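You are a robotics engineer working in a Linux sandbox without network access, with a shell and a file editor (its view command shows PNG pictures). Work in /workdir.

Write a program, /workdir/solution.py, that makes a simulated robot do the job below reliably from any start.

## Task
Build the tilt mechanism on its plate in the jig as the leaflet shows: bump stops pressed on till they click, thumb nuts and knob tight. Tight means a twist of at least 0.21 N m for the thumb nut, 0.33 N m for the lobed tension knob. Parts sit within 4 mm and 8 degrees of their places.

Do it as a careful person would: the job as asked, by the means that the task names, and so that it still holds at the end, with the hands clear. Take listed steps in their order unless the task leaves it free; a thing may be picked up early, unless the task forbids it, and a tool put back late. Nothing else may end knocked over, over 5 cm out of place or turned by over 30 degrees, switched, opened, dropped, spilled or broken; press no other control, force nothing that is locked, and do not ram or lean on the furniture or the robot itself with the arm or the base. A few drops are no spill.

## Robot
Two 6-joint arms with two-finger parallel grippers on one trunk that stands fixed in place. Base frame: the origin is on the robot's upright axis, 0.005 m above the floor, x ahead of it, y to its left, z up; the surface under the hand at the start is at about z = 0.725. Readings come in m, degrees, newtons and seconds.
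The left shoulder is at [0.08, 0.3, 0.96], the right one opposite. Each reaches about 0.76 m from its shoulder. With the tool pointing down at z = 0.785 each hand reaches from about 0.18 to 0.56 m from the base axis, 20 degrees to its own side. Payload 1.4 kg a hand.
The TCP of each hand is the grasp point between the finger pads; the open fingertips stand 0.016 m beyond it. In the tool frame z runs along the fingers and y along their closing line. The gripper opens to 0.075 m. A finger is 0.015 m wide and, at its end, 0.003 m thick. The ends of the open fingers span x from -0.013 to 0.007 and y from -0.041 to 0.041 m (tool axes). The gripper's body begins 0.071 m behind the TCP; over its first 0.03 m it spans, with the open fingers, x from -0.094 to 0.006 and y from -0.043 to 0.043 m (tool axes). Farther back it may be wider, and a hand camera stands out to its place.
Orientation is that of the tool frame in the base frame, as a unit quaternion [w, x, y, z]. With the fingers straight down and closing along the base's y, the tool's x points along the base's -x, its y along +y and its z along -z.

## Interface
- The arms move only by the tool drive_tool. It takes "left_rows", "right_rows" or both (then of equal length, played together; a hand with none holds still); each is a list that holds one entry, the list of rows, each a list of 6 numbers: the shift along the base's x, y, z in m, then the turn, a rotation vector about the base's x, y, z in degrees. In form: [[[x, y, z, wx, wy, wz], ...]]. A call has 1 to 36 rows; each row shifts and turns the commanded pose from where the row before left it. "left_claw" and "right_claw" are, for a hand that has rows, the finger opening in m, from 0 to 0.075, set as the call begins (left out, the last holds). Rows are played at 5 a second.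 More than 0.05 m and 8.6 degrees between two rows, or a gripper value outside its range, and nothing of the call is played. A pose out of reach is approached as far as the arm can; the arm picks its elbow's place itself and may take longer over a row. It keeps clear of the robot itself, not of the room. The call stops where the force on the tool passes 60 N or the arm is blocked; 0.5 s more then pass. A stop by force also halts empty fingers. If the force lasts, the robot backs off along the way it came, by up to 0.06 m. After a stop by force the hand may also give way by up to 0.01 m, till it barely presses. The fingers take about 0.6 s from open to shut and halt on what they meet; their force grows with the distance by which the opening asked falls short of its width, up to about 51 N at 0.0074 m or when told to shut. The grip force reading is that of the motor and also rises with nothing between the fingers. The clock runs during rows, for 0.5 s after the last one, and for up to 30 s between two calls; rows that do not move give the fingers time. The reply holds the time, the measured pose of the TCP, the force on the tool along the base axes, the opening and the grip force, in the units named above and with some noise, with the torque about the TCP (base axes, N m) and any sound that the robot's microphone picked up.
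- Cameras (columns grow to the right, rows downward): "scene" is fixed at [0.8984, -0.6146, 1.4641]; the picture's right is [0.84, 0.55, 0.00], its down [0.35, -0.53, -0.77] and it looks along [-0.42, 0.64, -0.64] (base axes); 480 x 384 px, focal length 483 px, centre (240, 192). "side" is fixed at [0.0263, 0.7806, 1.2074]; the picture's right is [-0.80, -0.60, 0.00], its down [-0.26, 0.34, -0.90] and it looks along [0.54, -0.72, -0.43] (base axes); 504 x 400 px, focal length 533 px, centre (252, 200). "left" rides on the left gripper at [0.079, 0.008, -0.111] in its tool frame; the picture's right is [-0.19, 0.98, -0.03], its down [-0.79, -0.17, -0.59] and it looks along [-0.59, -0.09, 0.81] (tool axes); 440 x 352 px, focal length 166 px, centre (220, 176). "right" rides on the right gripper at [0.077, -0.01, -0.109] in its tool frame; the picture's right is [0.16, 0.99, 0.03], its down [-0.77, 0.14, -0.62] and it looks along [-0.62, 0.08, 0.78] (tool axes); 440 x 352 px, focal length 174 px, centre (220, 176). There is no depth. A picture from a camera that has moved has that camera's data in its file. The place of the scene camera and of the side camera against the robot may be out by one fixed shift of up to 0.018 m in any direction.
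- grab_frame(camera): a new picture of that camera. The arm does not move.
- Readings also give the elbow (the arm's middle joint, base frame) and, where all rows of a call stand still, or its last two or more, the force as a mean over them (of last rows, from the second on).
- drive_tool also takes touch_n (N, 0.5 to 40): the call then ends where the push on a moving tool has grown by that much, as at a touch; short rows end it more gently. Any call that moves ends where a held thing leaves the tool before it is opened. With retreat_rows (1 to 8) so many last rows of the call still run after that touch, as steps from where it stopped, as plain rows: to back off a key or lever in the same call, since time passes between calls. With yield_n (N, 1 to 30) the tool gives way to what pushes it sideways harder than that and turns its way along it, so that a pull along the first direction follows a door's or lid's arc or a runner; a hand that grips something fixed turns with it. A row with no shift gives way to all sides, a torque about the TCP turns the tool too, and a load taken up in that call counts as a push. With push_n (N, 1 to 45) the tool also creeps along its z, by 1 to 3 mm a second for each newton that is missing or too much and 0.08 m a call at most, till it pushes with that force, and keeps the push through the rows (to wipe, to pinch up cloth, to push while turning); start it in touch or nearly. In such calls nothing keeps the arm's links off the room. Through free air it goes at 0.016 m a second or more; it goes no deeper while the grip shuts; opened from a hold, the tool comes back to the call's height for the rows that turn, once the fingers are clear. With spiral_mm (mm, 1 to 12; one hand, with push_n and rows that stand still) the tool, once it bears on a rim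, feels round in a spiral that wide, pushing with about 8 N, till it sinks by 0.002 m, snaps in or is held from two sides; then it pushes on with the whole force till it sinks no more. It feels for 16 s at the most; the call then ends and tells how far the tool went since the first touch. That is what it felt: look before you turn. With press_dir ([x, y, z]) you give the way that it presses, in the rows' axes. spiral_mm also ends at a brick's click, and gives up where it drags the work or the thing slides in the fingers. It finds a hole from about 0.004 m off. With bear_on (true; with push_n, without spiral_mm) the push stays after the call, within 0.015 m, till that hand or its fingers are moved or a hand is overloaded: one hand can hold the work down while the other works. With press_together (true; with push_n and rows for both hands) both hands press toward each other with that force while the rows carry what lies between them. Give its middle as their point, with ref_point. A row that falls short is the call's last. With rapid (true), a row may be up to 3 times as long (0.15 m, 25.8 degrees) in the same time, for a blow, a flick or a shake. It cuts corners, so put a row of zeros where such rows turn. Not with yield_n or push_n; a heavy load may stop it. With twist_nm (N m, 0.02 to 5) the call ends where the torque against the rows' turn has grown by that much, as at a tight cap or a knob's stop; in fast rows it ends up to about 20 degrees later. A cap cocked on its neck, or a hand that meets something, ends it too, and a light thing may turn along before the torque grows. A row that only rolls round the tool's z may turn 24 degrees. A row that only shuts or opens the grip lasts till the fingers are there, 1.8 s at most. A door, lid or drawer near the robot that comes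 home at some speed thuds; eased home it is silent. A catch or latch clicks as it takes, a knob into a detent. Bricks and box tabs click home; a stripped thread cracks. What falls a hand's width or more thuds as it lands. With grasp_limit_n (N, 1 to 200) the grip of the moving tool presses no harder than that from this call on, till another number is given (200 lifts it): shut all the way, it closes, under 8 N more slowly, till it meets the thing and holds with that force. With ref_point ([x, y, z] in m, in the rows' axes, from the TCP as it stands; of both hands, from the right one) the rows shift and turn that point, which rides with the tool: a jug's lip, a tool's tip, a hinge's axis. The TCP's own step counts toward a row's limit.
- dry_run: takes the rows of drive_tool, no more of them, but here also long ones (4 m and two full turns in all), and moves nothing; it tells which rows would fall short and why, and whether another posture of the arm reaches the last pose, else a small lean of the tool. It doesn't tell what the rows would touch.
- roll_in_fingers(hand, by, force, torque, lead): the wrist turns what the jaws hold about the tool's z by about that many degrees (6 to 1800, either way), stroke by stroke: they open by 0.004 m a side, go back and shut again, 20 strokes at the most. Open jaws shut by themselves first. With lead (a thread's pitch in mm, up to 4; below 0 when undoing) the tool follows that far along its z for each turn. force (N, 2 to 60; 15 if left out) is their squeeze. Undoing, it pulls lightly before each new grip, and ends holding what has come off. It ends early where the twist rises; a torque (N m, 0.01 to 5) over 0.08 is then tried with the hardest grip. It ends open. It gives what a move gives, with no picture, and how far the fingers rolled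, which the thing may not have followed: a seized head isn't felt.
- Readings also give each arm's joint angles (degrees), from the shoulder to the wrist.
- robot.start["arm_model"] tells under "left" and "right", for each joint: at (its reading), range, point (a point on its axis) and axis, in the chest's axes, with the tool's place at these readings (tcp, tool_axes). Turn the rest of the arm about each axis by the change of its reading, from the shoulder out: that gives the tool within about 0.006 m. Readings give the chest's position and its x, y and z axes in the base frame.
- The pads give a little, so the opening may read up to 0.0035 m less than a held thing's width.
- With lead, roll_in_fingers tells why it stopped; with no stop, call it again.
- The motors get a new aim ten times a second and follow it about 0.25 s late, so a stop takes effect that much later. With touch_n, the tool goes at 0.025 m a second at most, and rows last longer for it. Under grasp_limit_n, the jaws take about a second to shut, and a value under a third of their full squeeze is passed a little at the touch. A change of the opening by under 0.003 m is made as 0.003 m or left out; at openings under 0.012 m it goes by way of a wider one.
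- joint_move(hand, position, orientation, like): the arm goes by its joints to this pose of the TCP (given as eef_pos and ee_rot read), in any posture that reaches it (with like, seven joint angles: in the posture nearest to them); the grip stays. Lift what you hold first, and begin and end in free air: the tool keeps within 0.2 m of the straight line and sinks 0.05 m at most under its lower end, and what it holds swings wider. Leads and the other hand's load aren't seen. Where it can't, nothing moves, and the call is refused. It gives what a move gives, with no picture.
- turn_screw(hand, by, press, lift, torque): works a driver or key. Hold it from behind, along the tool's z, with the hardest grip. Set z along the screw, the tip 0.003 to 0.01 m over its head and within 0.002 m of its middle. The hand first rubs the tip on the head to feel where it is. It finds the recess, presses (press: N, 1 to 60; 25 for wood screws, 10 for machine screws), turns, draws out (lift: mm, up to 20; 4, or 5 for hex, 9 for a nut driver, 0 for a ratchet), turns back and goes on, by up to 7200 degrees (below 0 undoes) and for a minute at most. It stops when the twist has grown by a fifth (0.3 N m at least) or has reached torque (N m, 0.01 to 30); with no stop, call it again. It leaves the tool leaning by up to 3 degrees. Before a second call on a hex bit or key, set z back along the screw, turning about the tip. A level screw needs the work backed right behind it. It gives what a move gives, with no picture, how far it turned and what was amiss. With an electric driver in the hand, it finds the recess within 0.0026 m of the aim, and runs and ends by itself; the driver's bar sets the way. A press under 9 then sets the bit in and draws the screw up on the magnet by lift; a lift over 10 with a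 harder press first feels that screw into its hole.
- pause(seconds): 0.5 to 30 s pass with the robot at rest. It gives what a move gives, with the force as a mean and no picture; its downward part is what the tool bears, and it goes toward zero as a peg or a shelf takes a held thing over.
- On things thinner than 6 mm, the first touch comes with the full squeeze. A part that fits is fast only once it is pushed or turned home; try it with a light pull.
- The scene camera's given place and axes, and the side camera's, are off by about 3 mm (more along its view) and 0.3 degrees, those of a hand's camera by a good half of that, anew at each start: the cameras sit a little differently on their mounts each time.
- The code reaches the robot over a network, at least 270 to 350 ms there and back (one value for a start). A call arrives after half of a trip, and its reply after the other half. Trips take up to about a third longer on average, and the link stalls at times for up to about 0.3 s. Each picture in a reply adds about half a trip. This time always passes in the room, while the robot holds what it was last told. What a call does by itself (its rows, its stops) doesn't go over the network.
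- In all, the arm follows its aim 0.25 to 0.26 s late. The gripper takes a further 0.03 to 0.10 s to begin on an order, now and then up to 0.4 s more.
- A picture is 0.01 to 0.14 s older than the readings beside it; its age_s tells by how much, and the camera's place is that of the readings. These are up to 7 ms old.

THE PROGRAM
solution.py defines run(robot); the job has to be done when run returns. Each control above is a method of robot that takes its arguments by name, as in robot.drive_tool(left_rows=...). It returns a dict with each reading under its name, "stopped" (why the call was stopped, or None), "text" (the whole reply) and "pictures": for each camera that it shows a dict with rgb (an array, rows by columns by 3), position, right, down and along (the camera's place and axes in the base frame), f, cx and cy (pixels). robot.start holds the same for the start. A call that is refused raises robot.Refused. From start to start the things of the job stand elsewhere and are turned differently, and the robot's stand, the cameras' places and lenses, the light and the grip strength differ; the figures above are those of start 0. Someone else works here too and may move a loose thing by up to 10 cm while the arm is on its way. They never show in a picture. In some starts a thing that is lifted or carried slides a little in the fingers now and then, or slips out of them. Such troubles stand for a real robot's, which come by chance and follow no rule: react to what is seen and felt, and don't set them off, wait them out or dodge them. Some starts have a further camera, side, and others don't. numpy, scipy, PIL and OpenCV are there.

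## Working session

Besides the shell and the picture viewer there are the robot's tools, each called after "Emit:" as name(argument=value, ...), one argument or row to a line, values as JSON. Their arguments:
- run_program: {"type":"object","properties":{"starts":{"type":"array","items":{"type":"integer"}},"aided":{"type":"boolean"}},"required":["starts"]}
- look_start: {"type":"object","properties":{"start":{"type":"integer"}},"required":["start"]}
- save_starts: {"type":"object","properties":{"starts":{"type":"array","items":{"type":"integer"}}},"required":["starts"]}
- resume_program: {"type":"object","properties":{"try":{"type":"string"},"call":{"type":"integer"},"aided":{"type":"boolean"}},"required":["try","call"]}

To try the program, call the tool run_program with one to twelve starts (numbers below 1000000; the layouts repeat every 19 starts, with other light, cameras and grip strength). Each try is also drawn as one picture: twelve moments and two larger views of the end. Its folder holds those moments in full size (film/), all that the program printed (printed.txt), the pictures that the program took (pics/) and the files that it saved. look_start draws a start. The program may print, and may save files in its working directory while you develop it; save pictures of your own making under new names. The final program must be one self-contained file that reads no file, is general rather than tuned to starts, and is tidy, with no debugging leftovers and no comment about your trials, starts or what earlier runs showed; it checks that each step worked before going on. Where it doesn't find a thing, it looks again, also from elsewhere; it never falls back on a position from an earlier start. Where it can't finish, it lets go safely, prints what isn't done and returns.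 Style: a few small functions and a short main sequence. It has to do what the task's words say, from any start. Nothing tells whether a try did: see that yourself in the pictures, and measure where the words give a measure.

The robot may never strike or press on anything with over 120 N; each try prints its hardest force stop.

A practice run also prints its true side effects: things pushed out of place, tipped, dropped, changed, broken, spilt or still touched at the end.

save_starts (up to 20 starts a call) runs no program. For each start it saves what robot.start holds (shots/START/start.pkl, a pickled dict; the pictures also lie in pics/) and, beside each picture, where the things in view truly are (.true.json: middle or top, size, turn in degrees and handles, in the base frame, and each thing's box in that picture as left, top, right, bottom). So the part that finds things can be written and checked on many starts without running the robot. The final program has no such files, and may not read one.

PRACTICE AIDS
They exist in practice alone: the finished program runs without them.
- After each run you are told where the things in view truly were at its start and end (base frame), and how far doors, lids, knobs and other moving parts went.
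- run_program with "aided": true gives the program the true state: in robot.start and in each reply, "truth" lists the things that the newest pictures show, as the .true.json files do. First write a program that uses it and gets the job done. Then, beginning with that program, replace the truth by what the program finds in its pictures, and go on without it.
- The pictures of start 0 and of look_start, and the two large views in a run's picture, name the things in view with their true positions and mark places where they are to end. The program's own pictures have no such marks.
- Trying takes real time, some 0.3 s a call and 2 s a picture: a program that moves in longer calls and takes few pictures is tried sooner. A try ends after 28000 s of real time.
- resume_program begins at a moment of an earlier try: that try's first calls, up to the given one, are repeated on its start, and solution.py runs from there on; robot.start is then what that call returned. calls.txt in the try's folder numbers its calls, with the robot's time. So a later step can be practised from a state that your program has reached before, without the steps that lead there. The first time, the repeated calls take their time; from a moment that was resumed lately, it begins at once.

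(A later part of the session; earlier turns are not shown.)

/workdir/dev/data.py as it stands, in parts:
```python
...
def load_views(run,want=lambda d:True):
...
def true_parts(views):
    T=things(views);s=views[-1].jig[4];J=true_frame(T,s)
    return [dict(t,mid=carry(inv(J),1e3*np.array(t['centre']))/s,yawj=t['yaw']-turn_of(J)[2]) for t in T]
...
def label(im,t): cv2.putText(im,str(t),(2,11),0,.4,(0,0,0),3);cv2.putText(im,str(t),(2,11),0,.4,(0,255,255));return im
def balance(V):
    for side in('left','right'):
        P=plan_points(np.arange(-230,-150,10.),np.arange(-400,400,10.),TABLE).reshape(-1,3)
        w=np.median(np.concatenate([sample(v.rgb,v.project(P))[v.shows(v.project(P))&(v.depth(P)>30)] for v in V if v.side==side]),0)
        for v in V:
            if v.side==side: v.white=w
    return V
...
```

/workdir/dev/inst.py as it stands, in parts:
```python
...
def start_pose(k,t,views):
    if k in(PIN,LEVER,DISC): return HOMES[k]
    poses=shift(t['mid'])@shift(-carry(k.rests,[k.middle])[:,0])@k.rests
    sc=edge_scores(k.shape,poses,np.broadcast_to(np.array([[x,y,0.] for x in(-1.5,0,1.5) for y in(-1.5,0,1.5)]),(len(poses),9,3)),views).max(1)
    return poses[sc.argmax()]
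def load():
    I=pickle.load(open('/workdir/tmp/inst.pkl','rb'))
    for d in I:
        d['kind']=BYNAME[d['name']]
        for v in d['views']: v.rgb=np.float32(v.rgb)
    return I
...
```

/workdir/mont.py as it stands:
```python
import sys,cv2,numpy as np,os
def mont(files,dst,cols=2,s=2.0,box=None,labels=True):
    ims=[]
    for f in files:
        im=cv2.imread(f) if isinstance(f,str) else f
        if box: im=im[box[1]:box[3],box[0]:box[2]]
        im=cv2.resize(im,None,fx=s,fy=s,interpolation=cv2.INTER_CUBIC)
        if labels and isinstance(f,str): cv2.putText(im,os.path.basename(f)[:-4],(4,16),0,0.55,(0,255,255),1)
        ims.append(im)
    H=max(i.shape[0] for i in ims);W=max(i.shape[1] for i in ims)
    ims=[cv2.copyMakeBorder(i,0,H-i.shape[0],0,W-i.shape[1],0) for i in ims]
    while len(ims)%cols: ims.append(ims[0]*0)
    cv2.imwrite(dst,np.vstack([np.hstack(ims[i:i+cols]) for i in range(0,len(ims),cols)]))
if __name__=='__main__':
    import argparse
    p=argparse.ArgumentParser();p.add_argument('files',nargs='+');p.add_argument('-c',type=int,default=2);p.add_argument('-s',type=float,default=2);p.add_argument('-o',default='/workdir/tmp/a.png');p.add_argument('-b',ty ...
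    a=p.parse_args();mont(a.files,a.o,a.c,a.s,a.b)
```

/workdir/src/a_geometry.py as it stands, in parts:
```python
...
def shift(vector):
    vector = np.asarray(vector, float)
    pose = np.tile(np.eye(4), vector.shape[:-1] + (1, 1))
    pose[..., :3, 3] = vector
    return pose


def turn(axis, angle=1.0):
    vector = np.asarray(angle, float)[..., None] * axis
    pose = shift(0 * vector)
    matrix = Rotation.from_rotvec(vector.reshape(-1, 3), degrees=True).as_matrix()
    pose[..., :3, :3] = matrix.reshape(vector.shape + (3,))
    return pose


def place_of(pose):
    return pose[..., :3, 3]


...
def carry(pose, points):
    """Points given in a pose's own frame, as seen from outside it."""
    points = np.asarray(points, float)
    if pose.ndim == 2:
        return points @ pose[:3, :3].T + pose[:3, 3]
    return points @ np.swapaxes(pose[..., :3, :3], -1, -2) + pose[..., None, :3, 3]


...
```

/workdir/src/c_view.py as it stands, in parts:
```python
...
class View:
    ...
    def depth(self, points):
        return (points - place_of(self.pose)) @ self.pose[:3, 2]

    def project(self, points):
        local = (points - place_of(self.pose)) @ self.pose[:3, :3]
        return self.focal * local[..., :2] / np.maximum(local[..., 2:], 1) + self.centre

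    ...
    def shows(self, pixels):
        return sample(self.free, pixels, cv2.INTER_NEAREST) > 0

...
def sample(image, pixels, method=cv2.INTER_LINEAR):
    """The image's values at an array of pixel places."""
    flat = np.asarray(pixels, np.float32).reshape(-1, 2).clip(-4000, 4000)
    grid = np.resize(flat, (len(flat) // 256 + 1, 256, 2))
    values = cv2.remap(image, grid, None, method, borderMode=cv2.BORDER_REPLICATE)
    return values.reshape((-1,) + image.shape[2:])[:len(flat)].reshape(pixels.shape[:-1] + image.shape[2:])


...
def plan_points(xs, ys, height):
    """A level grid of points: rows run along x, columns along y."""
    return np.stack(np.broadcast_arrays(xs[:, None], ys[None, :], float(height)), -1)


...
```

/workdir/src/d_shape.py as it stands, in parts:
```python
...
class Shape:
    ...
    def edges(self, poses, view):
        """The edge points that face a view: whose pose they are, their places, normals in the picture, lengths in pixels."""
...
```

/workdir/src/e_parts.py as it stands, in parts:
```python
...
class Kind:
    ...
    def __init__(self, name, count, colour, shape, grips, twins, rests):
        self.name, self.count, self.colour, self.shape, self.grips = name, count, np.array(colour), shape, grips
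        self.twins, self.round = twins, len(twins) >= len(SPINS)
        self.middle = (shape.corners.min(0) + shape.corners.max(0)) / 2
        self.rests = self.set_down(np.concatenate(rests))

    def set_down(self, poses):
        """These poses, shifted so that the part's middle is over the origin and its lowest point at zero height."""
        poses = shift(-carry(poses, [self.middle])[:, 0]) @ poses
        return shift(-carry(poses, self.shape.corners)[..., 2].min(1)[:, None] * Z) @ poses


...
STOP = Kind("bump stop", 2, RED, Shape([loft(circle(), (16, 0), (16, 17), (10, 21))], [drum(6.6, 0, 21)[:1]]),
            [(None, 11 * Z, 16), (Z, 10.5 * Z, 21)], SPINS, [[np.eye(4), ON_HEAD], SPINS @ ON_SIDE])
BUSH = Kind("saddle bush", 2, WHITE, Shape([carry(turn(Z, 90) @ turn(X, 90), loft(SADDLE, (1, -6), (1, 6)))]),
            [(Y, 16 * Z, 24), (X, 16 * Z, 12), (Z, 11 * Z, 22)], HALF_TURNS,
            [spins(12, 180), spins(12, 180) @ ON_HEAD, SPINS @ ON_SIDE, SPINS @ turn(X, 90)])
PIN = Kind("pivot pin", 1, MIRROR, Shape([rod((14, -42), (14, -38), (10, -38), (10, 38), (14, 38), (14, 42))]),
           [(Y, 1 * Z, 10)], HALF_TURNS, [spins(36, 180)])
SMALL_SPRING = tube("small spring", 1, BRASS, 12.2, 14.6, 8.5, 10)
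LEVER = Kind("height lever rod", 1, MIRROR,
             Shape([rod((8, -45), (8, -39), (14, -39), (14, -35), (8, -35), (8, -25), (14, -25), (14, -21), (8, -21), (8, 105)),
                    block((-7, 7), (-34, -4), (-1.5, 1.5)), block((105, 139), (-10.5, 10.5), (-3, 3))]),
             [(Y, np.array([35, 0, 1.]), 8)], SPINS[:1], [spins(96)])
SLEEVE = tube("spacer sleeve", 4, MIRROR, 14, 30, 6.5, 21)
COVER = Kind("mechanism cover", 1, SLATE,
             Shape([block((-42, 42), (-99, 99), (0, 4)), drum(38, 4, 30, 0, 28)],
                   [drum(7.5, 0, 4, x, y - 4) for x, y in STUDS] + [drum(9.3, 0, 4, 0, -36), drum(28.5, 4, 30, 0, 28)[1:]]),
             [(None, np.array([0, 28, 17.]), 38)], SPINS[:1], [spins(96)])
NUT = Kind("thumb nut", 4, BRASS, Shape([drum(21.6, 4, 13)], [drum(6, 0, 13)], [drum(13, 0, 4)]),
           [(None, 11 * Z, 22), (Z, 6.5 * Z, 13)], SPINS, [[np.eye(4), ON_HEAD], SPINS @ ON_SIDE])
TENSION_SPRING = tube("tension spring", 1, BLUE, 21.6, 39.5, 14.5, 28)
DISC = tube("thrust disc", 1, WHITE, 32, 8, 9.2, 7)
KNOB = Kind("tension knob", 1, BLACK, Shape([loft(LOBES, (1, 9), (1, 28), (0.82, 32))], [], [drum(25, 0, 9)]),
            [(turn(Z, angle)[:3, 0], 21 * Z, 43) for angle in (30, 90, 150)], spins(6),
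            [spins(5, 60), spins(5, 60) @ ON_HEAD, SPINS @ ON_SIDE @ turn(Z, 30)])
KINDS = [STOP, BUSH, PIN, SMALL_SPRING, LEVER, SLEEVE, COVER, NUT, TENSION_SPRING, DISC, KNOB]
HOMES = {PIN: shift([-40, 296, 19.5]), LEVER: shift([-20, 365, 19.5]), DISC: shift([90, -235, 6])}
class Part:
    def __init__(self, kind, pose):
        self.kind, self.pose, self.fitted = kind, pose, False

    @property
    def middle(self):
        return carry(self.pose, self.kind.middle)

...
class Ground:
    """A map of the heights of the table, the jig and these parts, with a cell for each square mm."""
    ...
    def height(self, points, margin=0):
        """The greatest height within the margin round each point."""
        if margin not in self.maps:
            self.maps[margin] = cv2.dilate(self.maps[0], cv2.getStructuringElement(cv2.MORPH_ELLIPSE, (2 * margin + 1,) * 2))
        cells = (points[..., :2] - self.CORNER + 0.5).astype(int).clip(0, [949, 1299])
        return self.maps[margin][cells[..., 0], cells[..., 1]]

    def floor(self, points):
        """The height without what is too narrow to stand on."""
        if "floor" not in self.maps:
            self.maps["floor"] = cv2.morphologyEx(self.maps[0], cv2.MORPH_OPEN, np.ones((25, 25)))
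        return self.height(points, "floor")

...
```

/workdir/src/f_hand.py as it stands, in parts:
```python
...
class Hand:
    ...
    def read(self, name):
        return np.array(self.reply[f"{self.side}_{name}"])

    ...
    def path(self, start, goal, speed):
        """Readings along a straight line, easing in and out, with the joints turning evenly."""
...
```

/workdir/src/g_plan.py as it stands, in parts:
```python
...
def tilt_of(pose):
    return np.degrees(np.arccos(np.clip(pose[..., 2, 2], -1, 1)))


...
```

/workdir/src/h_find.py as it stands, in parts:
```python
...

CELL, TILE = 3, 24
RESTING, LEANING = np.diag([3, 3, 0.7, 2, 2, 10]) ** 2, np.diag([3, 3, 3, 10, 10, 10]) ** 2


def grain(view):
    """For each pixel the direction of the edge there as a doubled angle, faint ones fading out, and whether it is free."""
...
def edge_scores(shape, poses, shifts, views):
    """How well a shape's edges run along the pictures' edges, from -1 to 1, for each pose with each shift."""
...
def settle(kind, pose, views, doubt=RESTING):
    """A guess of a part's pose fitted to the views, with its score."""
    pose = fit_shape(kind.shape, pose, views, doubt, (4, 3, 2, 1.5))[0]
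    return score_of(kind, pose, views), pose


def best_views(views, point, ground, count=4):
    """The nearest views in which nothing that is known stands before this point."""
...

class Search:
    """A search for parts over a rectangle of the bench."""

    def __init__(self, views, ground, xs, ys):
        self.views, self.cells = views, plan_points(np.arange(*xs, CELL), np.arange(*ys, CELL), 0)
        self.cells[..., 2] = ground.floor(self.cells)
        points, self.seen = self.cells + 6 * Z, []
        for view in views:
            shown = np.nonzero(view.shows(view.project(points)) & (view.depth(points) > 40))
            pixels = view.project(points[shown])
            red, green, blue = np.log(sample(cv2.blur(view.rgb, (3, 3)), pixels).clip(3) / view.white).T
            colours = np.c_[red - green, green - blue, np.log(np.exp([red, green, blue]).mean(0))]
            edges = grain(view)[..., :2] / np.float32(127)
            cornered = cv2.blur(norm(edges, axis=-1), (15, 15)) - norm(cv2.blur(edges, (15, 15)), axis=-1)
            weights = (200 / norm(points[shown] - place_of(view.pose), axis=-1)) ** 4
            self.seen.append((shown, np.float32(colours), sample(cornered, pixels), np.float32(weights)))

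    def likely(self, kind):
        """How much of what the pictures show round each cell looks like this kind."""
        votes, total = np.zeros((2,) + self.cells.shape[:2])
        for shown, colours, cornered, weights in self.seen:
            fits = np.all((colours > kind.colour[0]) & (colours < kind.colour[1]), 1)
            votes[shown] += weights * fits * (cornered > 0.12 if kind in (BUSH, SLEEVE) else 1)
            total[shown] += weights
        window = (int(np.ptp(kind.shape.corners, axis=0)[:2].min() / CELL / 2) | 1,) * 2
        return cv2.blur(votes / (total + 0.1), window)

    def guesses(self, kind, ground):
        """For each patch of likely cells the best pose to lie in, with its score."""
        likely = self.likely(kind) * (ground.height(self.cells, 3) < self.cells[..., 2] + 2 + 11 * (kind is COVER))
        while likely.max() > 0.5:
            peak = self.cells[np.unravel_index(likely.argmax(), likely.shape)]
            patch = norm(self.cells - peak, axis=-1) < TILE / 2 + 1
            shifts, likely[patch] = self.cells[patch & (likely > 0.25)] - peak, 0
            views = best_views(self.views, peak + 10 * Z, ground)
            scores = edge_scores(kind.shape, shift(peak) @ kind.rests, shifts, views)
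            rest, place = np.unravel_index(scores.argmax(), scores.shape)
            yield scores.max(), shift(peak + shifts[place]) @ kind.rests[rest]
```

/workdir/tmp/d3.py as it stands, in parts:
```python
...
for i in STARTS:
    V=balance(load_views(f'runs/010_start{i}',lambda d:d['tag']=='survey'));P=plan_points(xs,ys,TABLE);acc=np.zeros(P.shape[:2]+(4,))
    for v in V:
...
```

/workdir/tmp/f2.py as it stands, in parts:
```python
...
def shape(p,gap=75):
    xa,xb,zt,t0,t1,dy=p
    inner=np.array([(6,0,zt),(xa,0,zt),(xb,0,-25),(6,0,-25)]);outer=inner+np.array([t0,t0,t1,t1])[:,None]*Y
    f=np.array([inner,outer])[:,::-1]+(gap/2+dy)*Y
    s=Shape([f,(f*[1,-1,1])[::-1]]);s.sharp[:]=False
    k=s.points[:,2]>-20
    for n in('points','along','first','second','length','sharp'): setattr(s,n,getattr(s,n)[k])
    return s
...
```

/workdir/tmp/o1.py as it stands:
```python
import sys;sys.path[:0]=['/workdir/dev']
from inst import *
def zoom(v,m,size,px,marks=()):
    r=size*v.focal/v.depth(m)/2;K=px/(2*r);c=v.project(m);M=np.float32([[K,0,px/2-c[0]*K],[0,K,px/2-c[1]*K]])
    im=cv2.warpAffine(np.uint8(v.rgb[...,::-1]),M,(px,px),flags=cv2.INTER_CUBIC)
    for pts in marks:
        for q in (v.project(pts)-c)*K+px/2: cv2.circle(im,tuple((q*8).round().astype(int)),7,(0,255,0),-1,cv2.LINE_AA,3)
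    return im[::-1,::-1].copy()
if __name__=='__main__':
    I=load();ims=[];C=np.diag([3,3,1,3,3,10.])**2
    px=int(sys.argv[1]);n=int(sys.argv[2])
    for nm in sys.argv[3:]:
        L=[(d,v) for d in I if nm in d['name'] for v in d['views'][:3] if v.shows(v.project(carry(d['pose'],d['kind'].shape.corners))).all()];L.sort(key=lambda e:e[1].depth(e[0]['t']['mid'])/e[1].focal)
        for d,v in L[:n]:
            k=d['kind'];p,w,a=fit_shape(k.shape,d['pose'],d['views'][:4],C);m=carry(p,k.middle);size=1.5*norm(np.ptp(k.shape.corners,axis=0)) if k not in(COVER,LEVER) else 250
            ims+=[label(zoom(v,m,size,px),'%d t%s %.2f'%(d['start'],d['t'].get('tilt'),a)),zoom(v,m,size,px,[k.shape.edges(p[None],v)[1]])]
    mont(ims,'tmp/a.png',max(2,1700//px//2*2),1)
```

View /workdir/tmp/a.png

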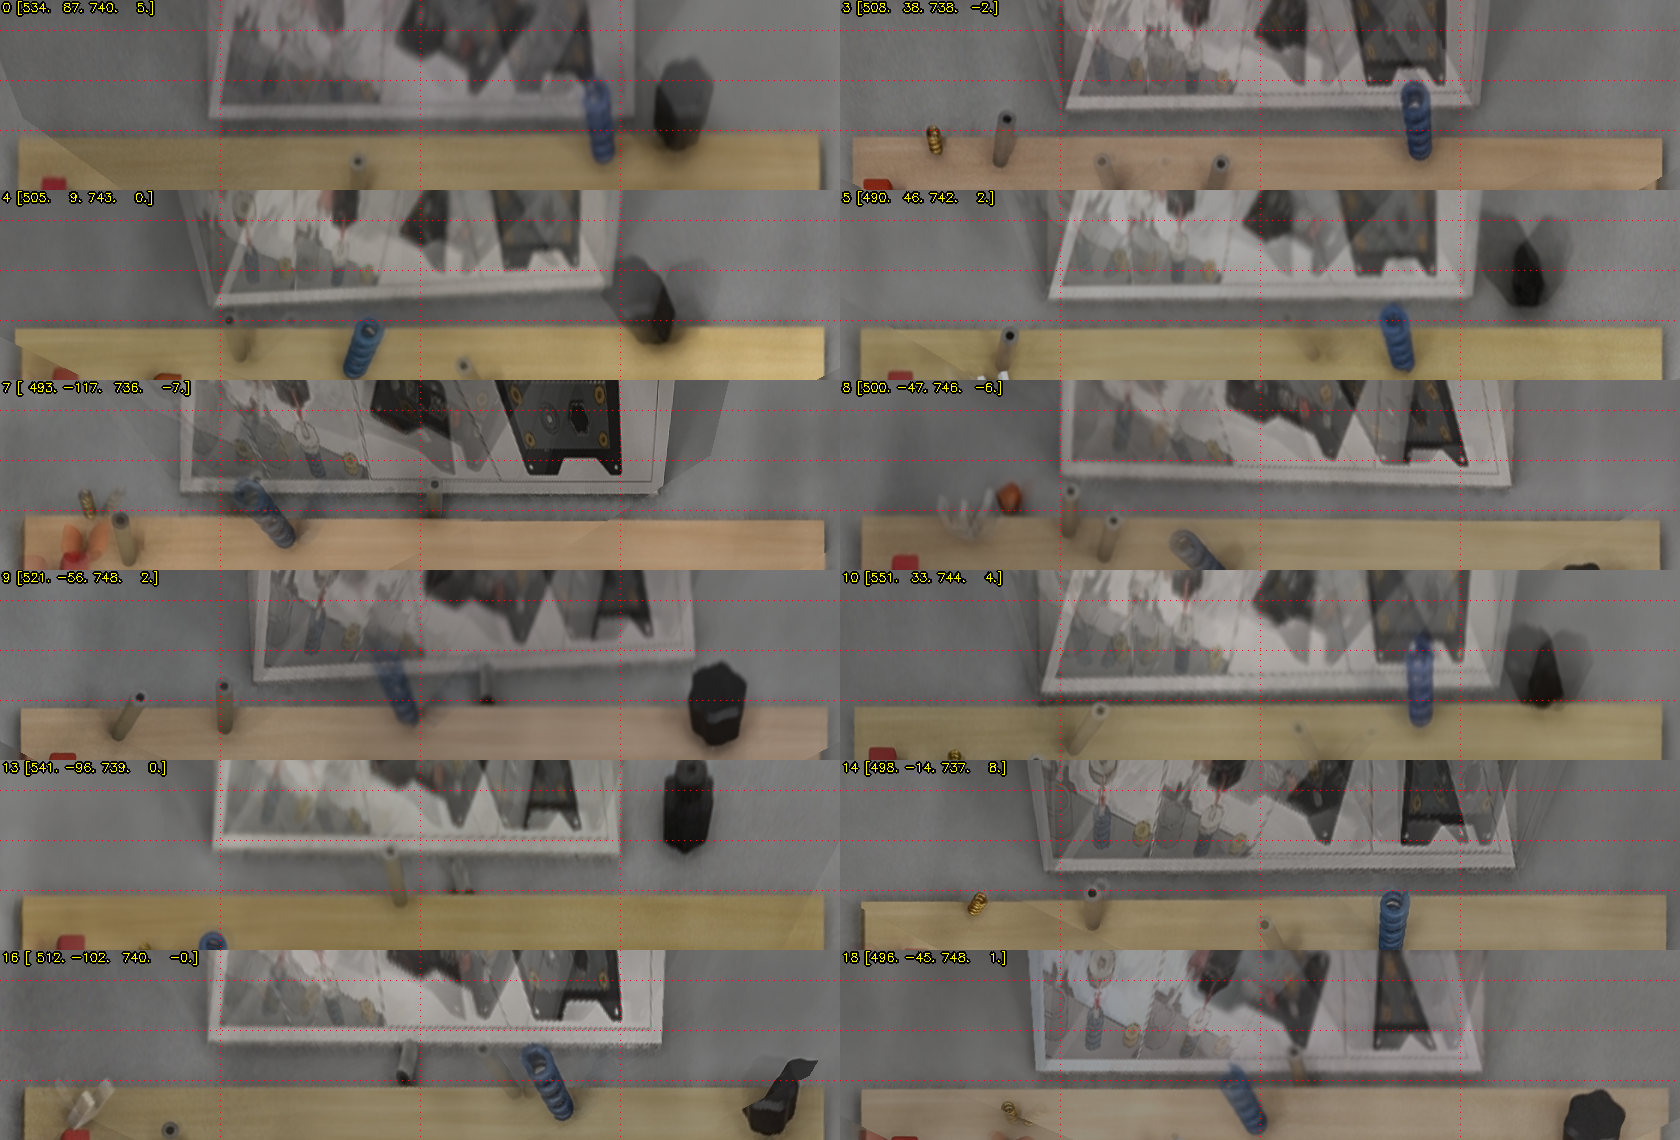

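```bash
cd /workdir && cat > tmp/d4.py <<'E'
import sys;sys.path[:0]=['/workdir/dev','/workdir/tmp']
from inst import *
from o1 import zoom
I=load();ims=[]
import collections
D=collections.defaultdict(list)
for d in I:
    k=d['kind'];vs=[v for v in d['views'] if v.tag=='survey'][:4]
    if not vs or k in(COVER,KNOB): continue
    p=start_pose(k,d['t'],vs);s,p=settle(k,p,vs);D[k.name].append('%d:%.2f'%(d['start'],s))
    if s<.42 and k not in(TENSION_SPRING,PIN,LEVER):
        m=carry(p,k.middle)
        for v in vs[:2]: ims.append(label(zoom(v,m,55,170,[k.shape.edges(p[None],v)[1]]),'%d t%s %.2f'%(d['start'],d['t'].get('tilt'),s)))
for k,v in D.items(): print(k,*v)
mont(ims,'tmp/a.png',10,1)
E
python tmp/d4.py
```

```text
Traceback (most recent call last):
  File "/workdir/tmp/d4.py", line 10, in <module>
    p=start_pose(k,d['t'],vs);s,p=settle(k,p,vs);D[k.name].append('%d:%.2f'%(d['start'],s))
  File "/workdir/dev/inst.py", line 14, in start_pose
    sc=edge_scores(k.shape,poses,np.broadcast_to(np.array([[x,y,0.] for x in(-1.5,0,1.5) for y in(-1.5,0,1.5)]),(len(poses),9,3)),views).max(1)
       ~~~~~~~~~~~^^^^^^^^^^^^^^^^^^^^^^^^^^^^^^^^^^^^^^^^^^^^^^^^^^^^^^^^^^^^^^^^^^^^^^^^^^^^^^^^^^^^^^^^^^^^^^^^^^^^^^^^^^^^^^^^^^^^^^
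  File "/workdir/src/h_find.py", line 24, in edge_scores
    local = np.float32((points - place_of(view.pose)) @ view.pose[:3, :3]).T[:, :, None] + np.float32(shifts @ view.pose[:3, :3]).T[:, None]
            ~~~~~~~~~~~~~~~~~~~~~~~~~~~~~~~~~~~~~~~~~~~~~~~~~~~~~~~~~~~~~~~~~~~~~~~~~~~~~^~~~~~~~~~~~~~~~~~~~~~~~~~~~~~~~~~~~~~~~~~~~~~~~~~~
ValueError: operands could not be broadcast together with shapes (3,4972,1) (3,1,9,72) 
```

View /workdir/tmp/a.png

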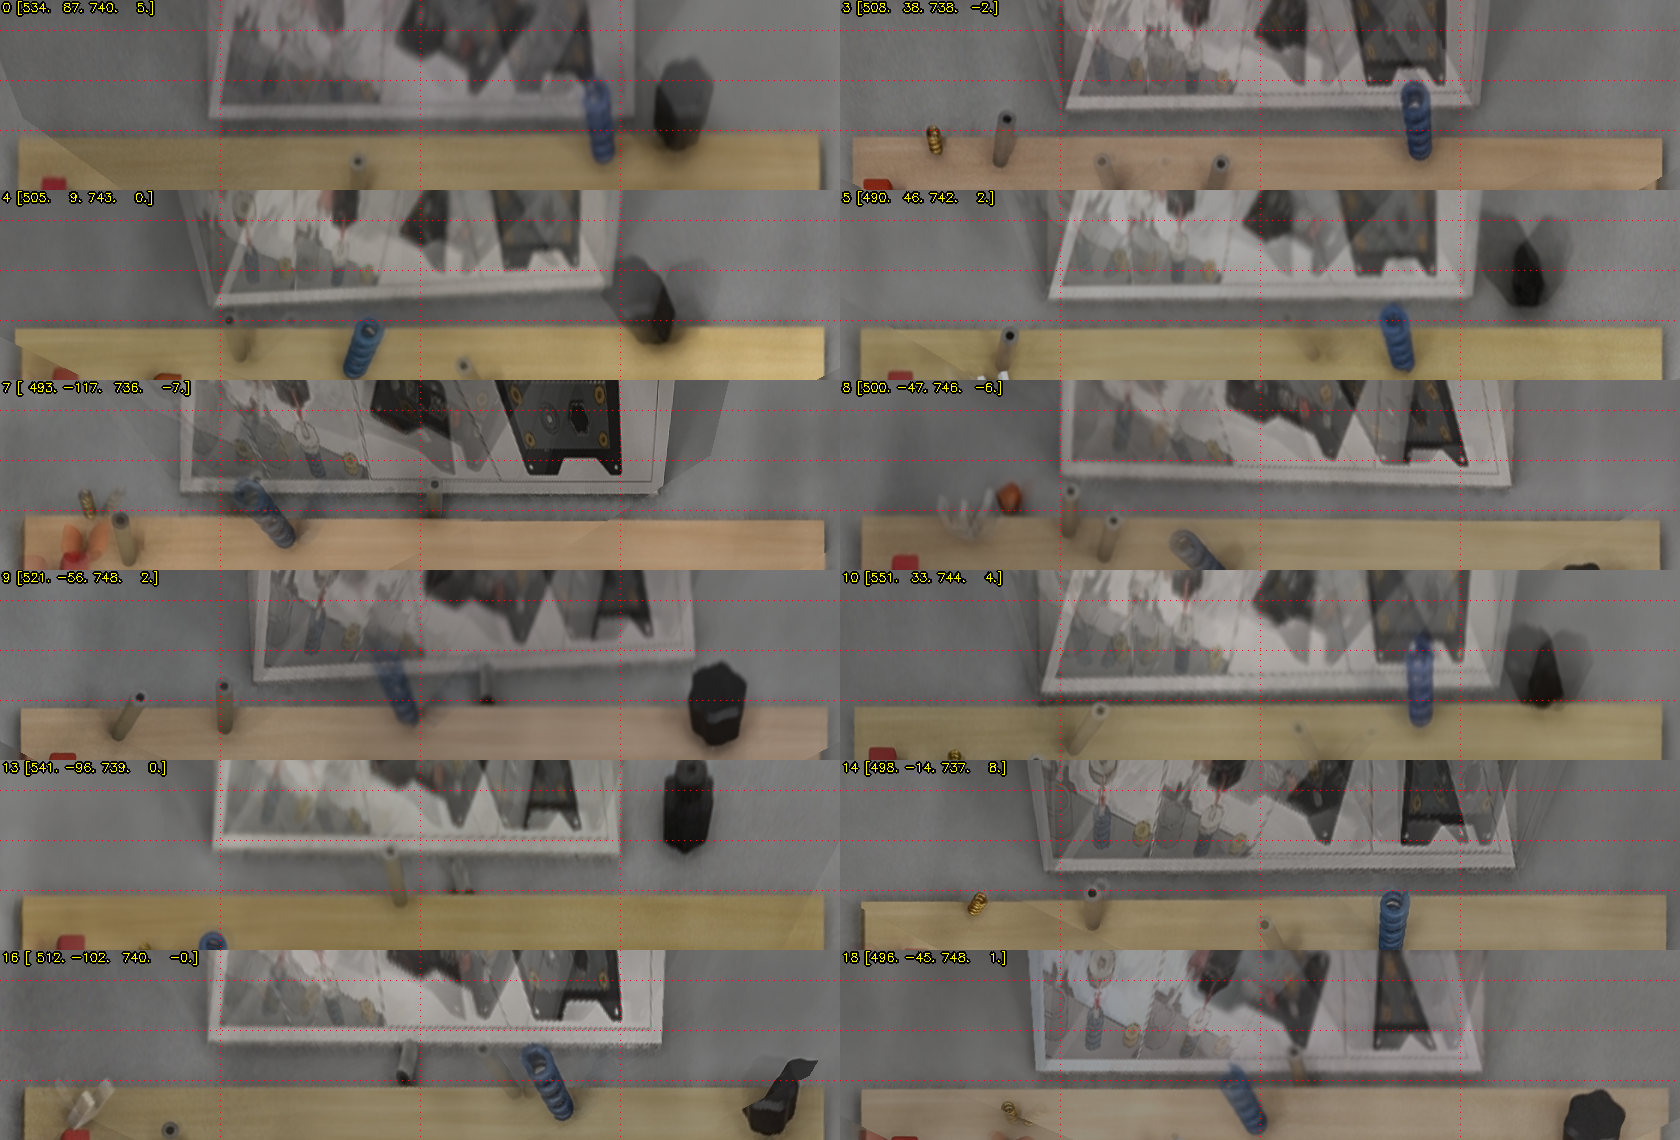

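```bash
cd /workdir && sed -i 's/np.broadcast_to(np.array(\[\[x,y,0.\] for x in(-1.5,0,1.5) for y in(-1.5,0,1.5)\]),(len(poses),9,3))/np.array([[x,y,0.] for x in(-3,-1.5,0,1.5) for y in(-1.5,0,1.5)])/' dev/inst.py && python tmp/d4.py
```

```text
saddle bush 0:0.43 0:0.43 3:0.56 3:0.58 5:0.56 7:0.27 7:0.48 8:0.45 8:0.53 9:0.55 9:0.65 10:0.59 10:0.14 13:0.50 13:0.57 14:0.49 16:0.45 16:0.70 18:0.60 18:0.56
pivot pin 0:0.45 3:0.51 4:0.50 5:0.45 7:0.39 8:0.48 9:0.44 10:0.47 14:0.39 18:0.43
small spring 0:0.40 3:0.46 4:0.34 5:0.35 7:0.41 8:0.31 9:0.47 10:0.47 13:0.49 14:0.37 16:0.49 18:0.43
height lever rod 0:0.46 3:0.59 4:0.59 5:0.67 7:0.54 8:0.56 9:0.59 10:0.51 13:0.55 14:0.55 16:0.47 18:0.63
spacer sleeve 0:0.51 0:0.55 0:0.47 0:0.49 3:0.59 3:0.52 3:0.64 3:0.64 4:0.10 4:0.65 4:0.62 4:0.64 5:0.58 5:0.51 5:0.63 7:0.67 7:0.66 7:0.37 7:0.32 8:0.59 8:0.52 8:0.39 9:0.68 9:0.67 9:0.23 9:0.63 10:0.46 10:0.55 10:0.49 10:0.52 13:0.52 13:0.56 13:0.49 13:0.27 14:0.62 14:0.72 14:0.68 16:0.61 16:0.66 16:0.49 16:0.52 18:0.57 18:0.55 18:0.12 18:0.59
tension spring 0:0.47 3:0.56 4:0.51 5:0.52 7:0.48 8:0.52 9:0.43 10:0.40 13:0.52 14:0.44 16:0.47 18:0.53
thrust disc 0:0.85 3:0.83 4:0.86 5:0.82 7:0.88 8:0.76 9:0.77 10:0.86 13:0.81 14:0.84 16:0.82 18:0.73
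bump stop 0:0.53 0:0.65 3:0.60 4:0.74 7:0.61 7:0.64 8:0.74 8:0.52 9:0.68 10:0.60 13:0.65 13:0.69 14:0.80 16:0.66 18:0.74 18:0.65
thumb nut 0:0.63 0:0.76 3:0.78 3:0.78 4:0.69 4:0.50 5:0.83 5:0.71 7:0.80 7:0.82 7:0.60 8:0.78 8:0.84 9:0.71 9:0.69 10:0.76 10:0.75 13:0.65 13:0.77 14:0.79 14:0.79 16:0.71 16:0.81 18:0.74 18:0.77
```

View /workdir/tmp/a.png

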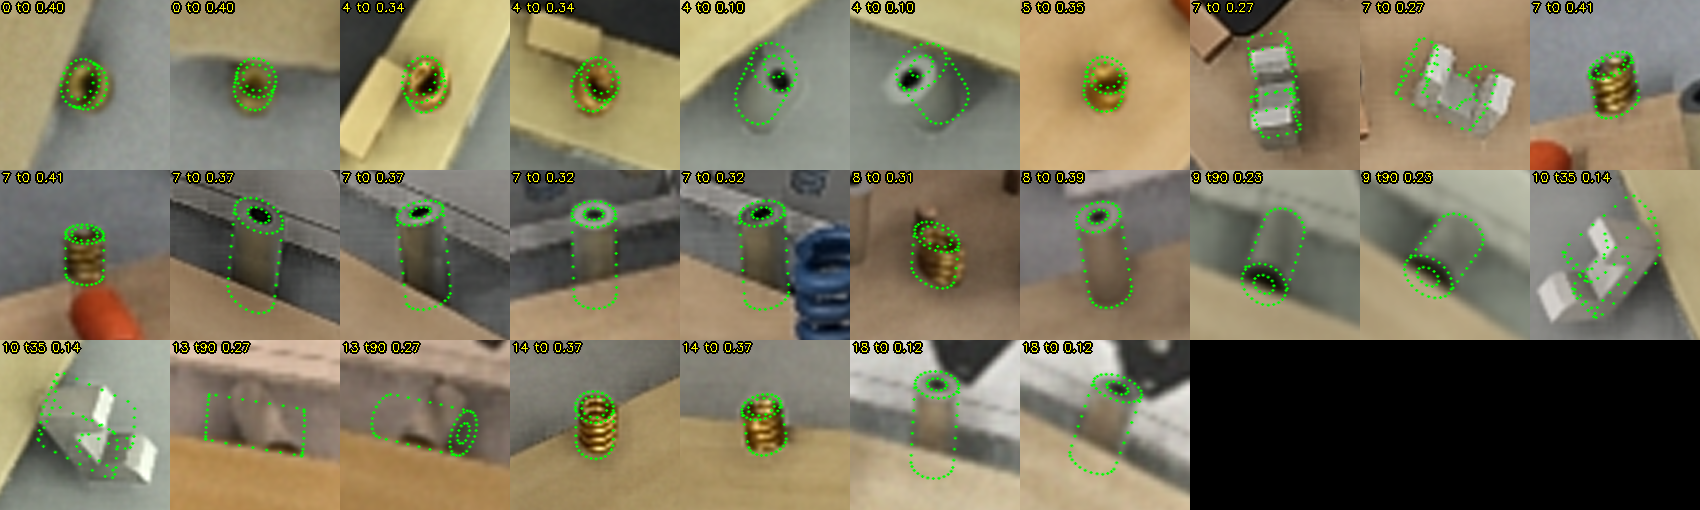

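```bash
cd /workdir && python - <<'E'
s=open('src/h_find.py').read()
a=s.index('class Search')
s=s[:a]+'''class Search:
    """A search for parts among the cells of a level grid that are marked as open."""

    def __init__(self, views, cells, open_cells):
        self.views, self.cells, self.open, self.seen = views, cells, open_cells, []
        self.cells[..., 2] = Ground().floor(cells)
        points = self.cells + 6 * Z
        for view in views:
            shown = np.nonzero(view.shows(view.project(points)) & (view.depth(points) > 40))
            pixels = view.project(points[shown])
            red, green, blue = np.log(sample(cv2.blur(view.rgb, (3, 3)), pixels).clip(3) / view.white).T
            colours = np.c_[red - green, green - blue, np.log(np.exp([red, green, blue]).mean(0))]
            edges = grain(view)[..., :2] / np.float32(127)
            cornered = cv2.blur(norm(edges, axis=-1), (15, 15)) - norm(cv2.blur(edges, (15, 15)), axis=-1)
            weights = (200 / norm(points[shown] - place_of(view.pose), axis=-1)) ** 4
            self.seen.append((shown, np.float32(colours), sample(cornered, pixels), np.float32(weights)))

    def likely(self, kind):
        """How much of what the pictures show round each cell looks like this kind."""
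        votes, total = np.zeros((2,) + self.cells.shape[:2])
        for shown, colours, cornered, weights in self.seen:
            fits = np.all((colours > kind.colour[0]) & (colours < kind.colour[1]), 1)
            votes[shown] += weights * fits * (cornered > 0.12 if kind in PALE else 1)
            total[shown] += weights
        window = (int(np.ptp(kind.shape.corners, axis=0).min() / CELL / 2) | 1,) * 2
        return cv2.blur(votes / (total + 0.1), (31, 31) if kind is COVER else window) * self.open

    def guesses(self, kind, ground, rests):
        """For each patch of likely cells the best few ways to lie there, each with its score."""
        likely = self.likely(kind) * (ground.height(self.cells, 2) < self.cells[..., 2] + (14 if kind is COVER else 5))
        while likely.max() > 0.5:
            peak = self.cells[np.unravel_index(likely.argmax(), likely.shape)]
            patch = norm((self.cells - peak)[..., :2], axis=-1) < TILE / 2 + 1
            shifts, likely[patch] = self.cells[patch & (likely > 0.2)] - peak, 0
            scores = edge_scores(kind.shape, shift(peak) @ rests, shifts, best_views(self.views, peak + 10 * Z, ground))
            yield [(scores[rest].max(), shift(peak + shifts[scores[rest].argmax()]) @ rests[rest])
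                   for rest in np.argsort(-scores.max(1))[:3]]

    def find(self, kind, count, parts):
        """Up to so many more parts of a kind, clear of those that are known."""
        ground, found = Ground(parts), []
        if kind in HOMES:
            found = [settle(kind, HOMES[kind], best_views(self.views, carry(HOMES[kind], kind.middle), ground))]
        for rests, doubt in ((kind.rests, RESTING), (kind.leanings, LEANING)):
            if len(apart(kind, found, parts)) < count:
                for patch in sorted(self.guesses(kind, ground, rests), key=lambda patch: -patch[0][0])[:2 * count + 4]:
                    views = best_views(self.views, carry(patch[0][1], kind.middle), ground)
                    found += [settle(kind, pose, views, doubt) for _, pose in patch]
        return apart(kind, found, parts)[:count]


def apart(kind, found, parts):
    """The good ones of these scored poses as parts, the best first, without those that overlap another part."""
    kept = []
    for score, pose in sorted(found, key=lambda guess: -guess[0]):
        part = Part(kind, pose, score)
        if score > kind.least_score and not any(part.overlaps(other) for other in parts + kept):
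            kept.append(part)
    return kept
'''
s=s.replace("CELL, TILE = 3, 24\n","CELL, TILE = 3, 24\nPALE = (BUSH, SLEEVE, DISC, PIN, LEVER)\nEASIEST_FIRST = [LEVER, PIN, COVER, KNOB, DISC, TENSION_SPRING, STOP, NUT, SMALL_SPRING, BUSH, SLEEVE]\n")
open('src/h_find.py','w').write(s)
s=open('src/e_parts.py').read()
s=s.replace('''        self.rests = self.set_down(np.concatenate(rests))
''','''        self.rests = self.set_down(np.concatenate(rests))
        self.leanings = self.rests[:1]
        self.least_score = 0.2
''')
s=s.replace("KINDS = [","COVER.rests = shift(12 * Z) @ COVER.rests\nKINDS = [")
s=s.replace('''    def __init__(self, kind, pose):
        self.kind, self.pose, self.fitted = kind, pose, False
''','''    def __init__(self, kind, pose, score=1):
        self.kind, self.pose, self.score, self.fitted = kind, pose, score, False

    def overlaps(self, other):
        """Whether either part's middle lies in or close to the other's box."""
        return any(np.all(np.abs(carry(inv(a.pose), b.middle) - a.kind.middle) < np.ptp(a.kind.shape.corners, axis=0) / 2 + 4)
                   for a, b in ((self, other), (other, self)))
''')
open('src/e_parts.py','w').write(s)
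E
cat > tmp/d1.py <<'E'
import sys,time;sys.path[:0]=['/workdir/dev']
from data import *
tag=sys.argv[1]
for i in map(int,sys.argv[2:]):
    j0=load_views(f'runs/010_start{i}',lambda d:d['tag']=='survey' and d['n']>44)[-1].jig
    V=balance(load_views(f'runs/010_start{i}',lambda d:d['tag']==tag));T=true_parts(V);t=time.time();j=V[-1].jig
    cells=plan_points(np.arange(-380,430,CELL),np.arange(-600,600,CELL),0);base=carry(shift(j[:3])@turn(Z,j[3]),cells*j[4]);first=carry(inv(shift(j0[:3])@turn(Z,j0[3])),base)/j[4]
    S=Search(V,cells,(base[...,0]>190)&(first[...,0]<np.where(np.abs(first[...,1])<245,220,290))&(np.abs(first[...,1])<520));parts=[];out=[]
    for k in EASIEST_FIRST:
        t1=time.time();F=S.find(k,k.count+(k in(BUSH,SLEEVE,SMALL_SPRING,STOP)),parts);parts+=F[:k.count];o=[]
        for p in F:
            d,n,tl=min((norm(p.middle-t['mid']),t['name'],t.get('tilt')) for t in T);ti=tilt_of(p.pose)
            ok=d<8 and n==k.name;bad=ok and k not in(PIN,LEVER) and min(abs(ti-tl),abs(180-ti-tl) if len(k.twins)==48 else 99)>10
            o.append('%.2f'%p.score+('*' if ok else str(p.middle[:2].round().astype(int)).replace(' ','_'))+('!t%d/%d'%(ti,tl) if bad else ''))
        miss=[str(t['mid'].round().astype(int)).replace(' ','_')+'t%s'%t.get('tilt') for t in T if t['name']==k.name and not any(norm(p.middle-t['mid'])<8 for p in F[:k.count])]
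        out.append(k.name.split()[-1][:4]+' '+' '.join(o)+(' MISS '+' '.join(miss) if miss else '')+(' (%.0fs)'%(time.time()-t1) if time.time()-t1>4 else ''))
    print(i,'%.0fs'%(time.time()-t),' | '.join(out),flush=True)
E
(timeout 550 python tmp/d1.py survey 0 3 4 5 7 8 9 10 13 14 16 18 > tmp/o1.txt 2>&1 & timeout 550 python tmp/d1.py survey2 0 3 4 5 7 8 9 10 13 14 16 18 > tmp/o2.txt 2>&1; wait); cat tmp/o1.txt; echo; cat tmp/o2.txt
```

```text
0 28s rod 0.50* | pin 0.45* | cove 0.78* (14s) | knob 0.81[_175_-254] (4s) | disc 0.88* | spri 0.43* | stop 0.67* 0.61* | nut 0.85[-197_-344] 0.83[-156_-448] 0.76* 0.69* | spri 0.41*!t91/0 0.34[__17_-129] | bush 0.43* 0.40* 0.30[_208_-203] | slee 0.57* 0.56* 0.55* 0.51* 0.46[_-34_-128] (4s)
3 25s rod 0.51* | pin 0.52* | cove 0.77* (9s) | knob 0.88[__80_-342] (5s) | disc 0.86* | spri 0.62* | stop 0.78* 0.72* 0.32[123_370] | nut 0.83[-193_-284] 0.78* 0.78* 0.74[_-28_-385] | spri 0.46* 0.23[185_324] | bush 0.56* 0.48* 0.27[_199_-182] | slee 0.71* 0.71* 0.69* 0.57* 0.50[__29_-128] (5s)
4 49s rod 0.55* | pin 0.46* | cove 0.77* (33s) | knob 0.87[_175_-244] (5s) | disc 0.88* | spri 0.70* | stop 0.77* 0.68* | nut 0.75*!t177/0 0.75[_-91_-235] 0.73[_-28_-420] 0.57*!t1/34 | spri 0.49[___2_-128] 0.48[__13_-128] MISS [-103___78____8]t0 | bush 0.51* 0.51* 0.32[-117__248] | slee 0.73* 0.71* 0.66* 0.61* 0.44[-34_127] (6s)
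5 26s rod 0.59* | pin 0.51* | cove 0.75* (12s) | knob 0.79[_224_-268] (4s) | disc 0.84* | spri 0.64* | stop 0.75* 0.70* | nut 0.79[_-98_-366] 0.78* 0.73[_-54_-361] 0.72* | spri 0.48* 0.40[_41_127] | bush 0.46* 0.45* 0.27[-124___92] | slee 0.65* 0.57* 0.54* 0.52* 0.45[-38_127] (4s)
7 23s rod 0.54* | pin 0.43* | cove 0.73* (10s) | knob 0.83[-106_-210] | disc 0.89* | spri 0.65* | stop 0.64* 0.51*!t88/138 0.21[155_349] | nut 0.83* 0.81* 0.70[-161_-327] 0.27[188_327] MISS [-265_-339___-5]t0 | spri  MISS [180_324___8]t0 | bush 0.57* 0.46* 0.28[197_-32] | slee 0.73* 0.72* 0.47[-36_128] 0.42[197_151] 0.40[195_-36] MISS [190_-12___4]t0 [188_177___4]t0 (4s)
8 38s rod 0.51* | pin 0.43* | cove 0.82* (25s) | knob 0.89[__95_-337] | disc 0.80* | spri 0.65* | stop 0.72* 0.59* | nut 0.85[-158_-251] 0.82* 0.80* 0.78[_-22_-434] | spri 0.46* | bush 0.55* 0.43* 0.22[-128___10] | slee 0.62* 0.58* 0.56* 0.52* 0.42[_-93_-107] (4s)
9 39s rod 0.54* | pin 0.41* | cove 0.77* (22s) | knob 0.79[_156_-296] (5s) | disc 0.81* | spri 0.53* | stop 0.70* 0.65* 0.24[121_363] | nut 0.81* 0.79* 0.71[_-88_-442] 0.71[_-31_-435] | spri 0.54* | bush 0.54* 0.47* 0.35[200__-7] (5s) | slee 0.70* 0.69* 0.66* 0.49[-37_128] 0.49[_-95_-107] MISS [205_-66__-4]t90 (5s)
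10 32s rod 0.49* | pin 0.48* | cove 0.79* (17s) | knob 0.86[_195_-285] | disc 0.89* | spri 0.48* | stop 0.78* 0.78* | nut 0.79* 0.77[-117_-420] 0.75* 0.70[_-13_-395] | spri 0.48* | bush 0.60* 0.39[_207_-137] 0.28[219__46] MISS [-132__-27____3]t35 | slee 0.69* 0.63* 0.62* 0.59* 0.56[-37_127] (5s)
13 23s rod 0.53* | pin 0.46* | cove 0.78* (9s) | knob 0.83[_252_-264] (5s) | disc 0.82* | spri 0.67* | stop 0.77* 0.74* | nut 0.86[-157_-251] 0.80* 0.67* 0.33[_-95_-108] | spri 0.49* 0.36[-45_130] | bush 0.57* 0.55* 0.24[202___3] | slee 0.59* 0.57* 0.53* 0.48[-36_128] 0.41[-62_309] MISS [197_-40__-4]t90
14 23s rod 0.53* | pin 0.44* | cove 0.77* (9s) | knob 0.90[-104_-177] (4s) | disc 0.85* | spri 0.65* | stop 0.81* 0.76* | nut 0.80[_-87_-267] 0.78* 0.77* 0.77[_-74_-377] | spri 0.39* 0.28[181_286] | bush 0.57* 0.57* 0.25[_192_-159] | slee 0.75* 0.71* 0.68* 0.66* 0.44[-35_128] (4s)
16 25s rod 0.47* | pin 0.40* | cove 0.78* (12s) | knob 0.85[_145_-347] | disc 0.85* | spri 0.60* | stop 0.69* 0.67* | nut 0.81* 0.77[-108_-342] 0.74* 0.73[-125_-435] | spri 0.49* | bush 0.67* 0.39* 0.35[207__12] | slee 0.65* 0.65* 0.58* 0.54* 0.49[_-95_-105] (4s)
18 25s rod 0.56* | pin 0.49* | cove 0.76* (10s) | knob 0.90[_124_-324] | disc 0.77* | spri 0.62* | stop 0.77* 0.75* 0.32[115_353] | nut 0.79* 0.78[_-92_-376] 0.76* 0.76[__43_-380] | spri 0.58* | bush 0.59* 0.52* 0.33[-110__394] (5s) | slee 0.67* 0.66* 0.59* 0.45[-35_128] 0.43[__21_-127] MISS [189_-43___3]t0 (5s)

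0 26s rod 0.50* | pin 0.45* | cove 0.81* (12s) | knob 0.89[_176_-254] (4s) | disc 0.88* | spri 0.72* | stop 0.63* 0.63* | nut 0.82* 0.80[-130_-315] 0.72* 0.70[_-42_-410] | spri 0.46* | bush 0.44* 0.43* 0.28[_323_-163] | slee 0.64* 0.61* 0.60* 0.53* 0.46[_-35_-127] (4s)
3 26s rod 0.47* | pin 0.45* | cove 0.76* (12s) | knob 0.91[__81_-342] (4s) | disc 0.84* | spri 0.62* | stop 0.74* 0.74* | nut 0.79[_-28_-384] 0.78* 0.78[-130_-275] 0.74* | spri 0.46* | bush 0.54* 0.47* 0.25[-132_-297] | slee 0.73* 0.71* 0.62* 0.58* 0.44[-35_128]
4 34s rod 0.58* | pin 0.51* | cove 0.81* (20s) | knob 0.88[_175_-243] (4s) | disc 0.88* | spri 0.64* | stop 0.79* 0.75* 0.21[120_381] | nut 0.82* 0.77[_-90_-235] 0.65[__75_-411] 0.54*!t2/46 | spri 0.56* 0.33[__17_-126] | bush 0.55* 0.46* 0.27[-126__214] | slee 0.73* 0.72* 0.62* 0.61* 0.43[-36_128]
5 27s rod 0.54* | pin 0.48* | cove 0.21[-19_-79] MISS [_-13_-281___28]t0 (14s) | knob 0.75[_276_-268] | disc 0.80* | spri 0.62* | stop 0.77* 0.77* | nut 0.84[_-98_-366] 0.79[_-54_-360] 0.71* 0.68* | spri 0.60* 0.38[___2_-127] | bush 0.53* 0.49* 0.21[___6_-372] | slee 0.65* 0.57* 0.56* 0.53* 0.51[-35_128] (4s)
7 23s rod 0.48* | pin 0.42* | cove 0.77* (11s) | knob 0.82[-106_-211] | disc 0.86* | spri 0.67* | stop 0.74* 0.66* | nut 0.78* 0.77* 0.69[-129_-377] 0.30[277_269] MISS [-274_-417___-5]t0 | spri 0.22[294_274] MISS [280_271__-5]t90 | bush 0.64* 0.46* 0.25[278_-87] | slee 0.75* 0.67* 0.54* 0.52[_-35_-128] 0.46* MISS [279_104___4]t0
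8 27s rod 0.49* | pin 0.35* | cove 0.78* (14s) | knob 0.91[__96_-337] | disc 0.85* | spri 0.62* | stop 0.72* 0.68* | nut 0.86* 0.81[-130_-264] 0.76* 0.76[__50_-441] | spri 0.35*!t91/0 | bush 0.56* 0.49* 0.26[-103__405] | slee 0.55* 0.54* 0.54* 0.53* 0.48[_-35_-128] (4s)
9 31s rod 0.49* | pin 0.46* | cove 0.82* (16s) | knob 0.87[_156_-297] (4s) | disc 0.83* | spri 0.60* | stop 0.72* 0.68* 0.24[_67_278] | nut 0.75* 0.73* 0.71[__87_-448] 0.70[__31_-457] | spri 0.62* | bush 0.54* 0.45* 0.29[-126____5] | slee 0.72* 0.70* 0.57* 0.47[__22_-128] 0.46* MISS [300_-65__-4]t90 (5s)
10 20s rod 0.50* | pin 0.44* | cove 0.80* (5s) | knob 0.85[_313_-294] | disc 0.87* | spri 0.72* | stop 0.75* 0.74* | nut 0.79* 0.76* 0.75[___4_-427] 0.74[_-13_-395] | spri 0.52* 0.30[___1_-412] | bush 0.58* 0.50* 0.25[344__36] (4s) | slee 0.69* 0.68* 0.63* 0.62* 0.53[-35_127] (4s)
13 13s rod 0.51* | pin 0.51* | cove 0.56* | knob 0.82[_372_-314] (4s) | disc 0.88* | spri 0.62* | stop 0.76* 0.76* | nut 0.82* 0.75* 0.75[-130_-305] 0.37[-41_130] | spri 0.47* 0.43[_-42_-128] | bush 0.56* 0.56* 0.25[-131_-284] | slee 0.62* 0.62* 0.60* 0.51[_-36_-128] 0.48* MISS [312_-93__-4]t90
14 17s rod 0.56* | pin 0.50* | cove 0.79* (5s) | knob 0.91[-103_-177] | disc 0.84* | spri 0.65* | stop 0.76* 0.75* | nut 0.86[_-74_-377] 0.84[_-87_-267] 0.77* 0.75* | spri 0.45* | bush 0.56* 0.50* 0.29[-126___50] | slee 0.76* 0.71* 0.70* 0.64* 0.55[-34_128]
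16 23s rod 0.49* | pin 0.42* | cove 0.78* (10s) | knob 0.89[_146_-347] | disc 0.90* | spri 0.69* | stop 0.67* 0.61* | nut 0.80[-107_-343] 0.69[_-26_-502] 0.69* 0.65* | spri 0.46* | bush 0.63* 0.44* 0.27[-132____9] | slee 0.66* 0.61* 0.57* 0.55* 0.48[_-34_-128] (4s)
18 27s rod 0.55* | pin 0.52* | cove 0.79* (8s) | knob 0.89[_124_-324] (4s) | disc 0.74* | spri 0.67* | stop 0.77* 0.71* 0.29[121_363] | nut 0.80* 0.79[_-92_-376] 0.78[__43_-380] 0.75* | spri 0.55* | bush 0.57*!t179/0 0.55* 0.35[-92__91] (7s) | slee 0.69* 0.66* 0.59* 0.52[_-35_-128] 0.52[-35_127] MISS [235_-50___3]t0 (5s)
```

```bash
cd /workdir && cat > tmp/d5.py <<'E'
import sys;sys.path[:0]=['/workdir/dev','/workdir/tmp']
from data import *
from o1 import zoom
ims=[]
for i,tag,p in[(9,'survey2',(300,-65,-4)),(13,'survey2',(312,-93,-4)),(7,'survey2',(279,104,4)),(18,'survey2',(235,-50,3)),(7,'survey2',(280,271,-5)),(7,'survey',(-265,-339,-5)),(5,'survey2',(-13,-281,28)),(4,'survey2',(-126,-42,-2))]:
    V=balance(load_views(f'runs/010_start{i}',lambda d:d['tag']==tag));p=np.array(p,float)
    if i==4: p=[t['mid'] for t in true_parts(V) if t.get('tilt')==46][0]
    vs=best_views(V,p,Ground(),4)
    ims+=[label(zoom(v,p,90 if i!=5 else 260,200),'%d %.0f'%(i,norm(p-place_of(v.pose)))) for v in vs]+[np.zeros((200,200,3),np.uint8)]*(4-len(vs))
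mont(ims,'tmp/a.png',8,1)
E
python tmp/d5.py
```

```text
(no output)
```

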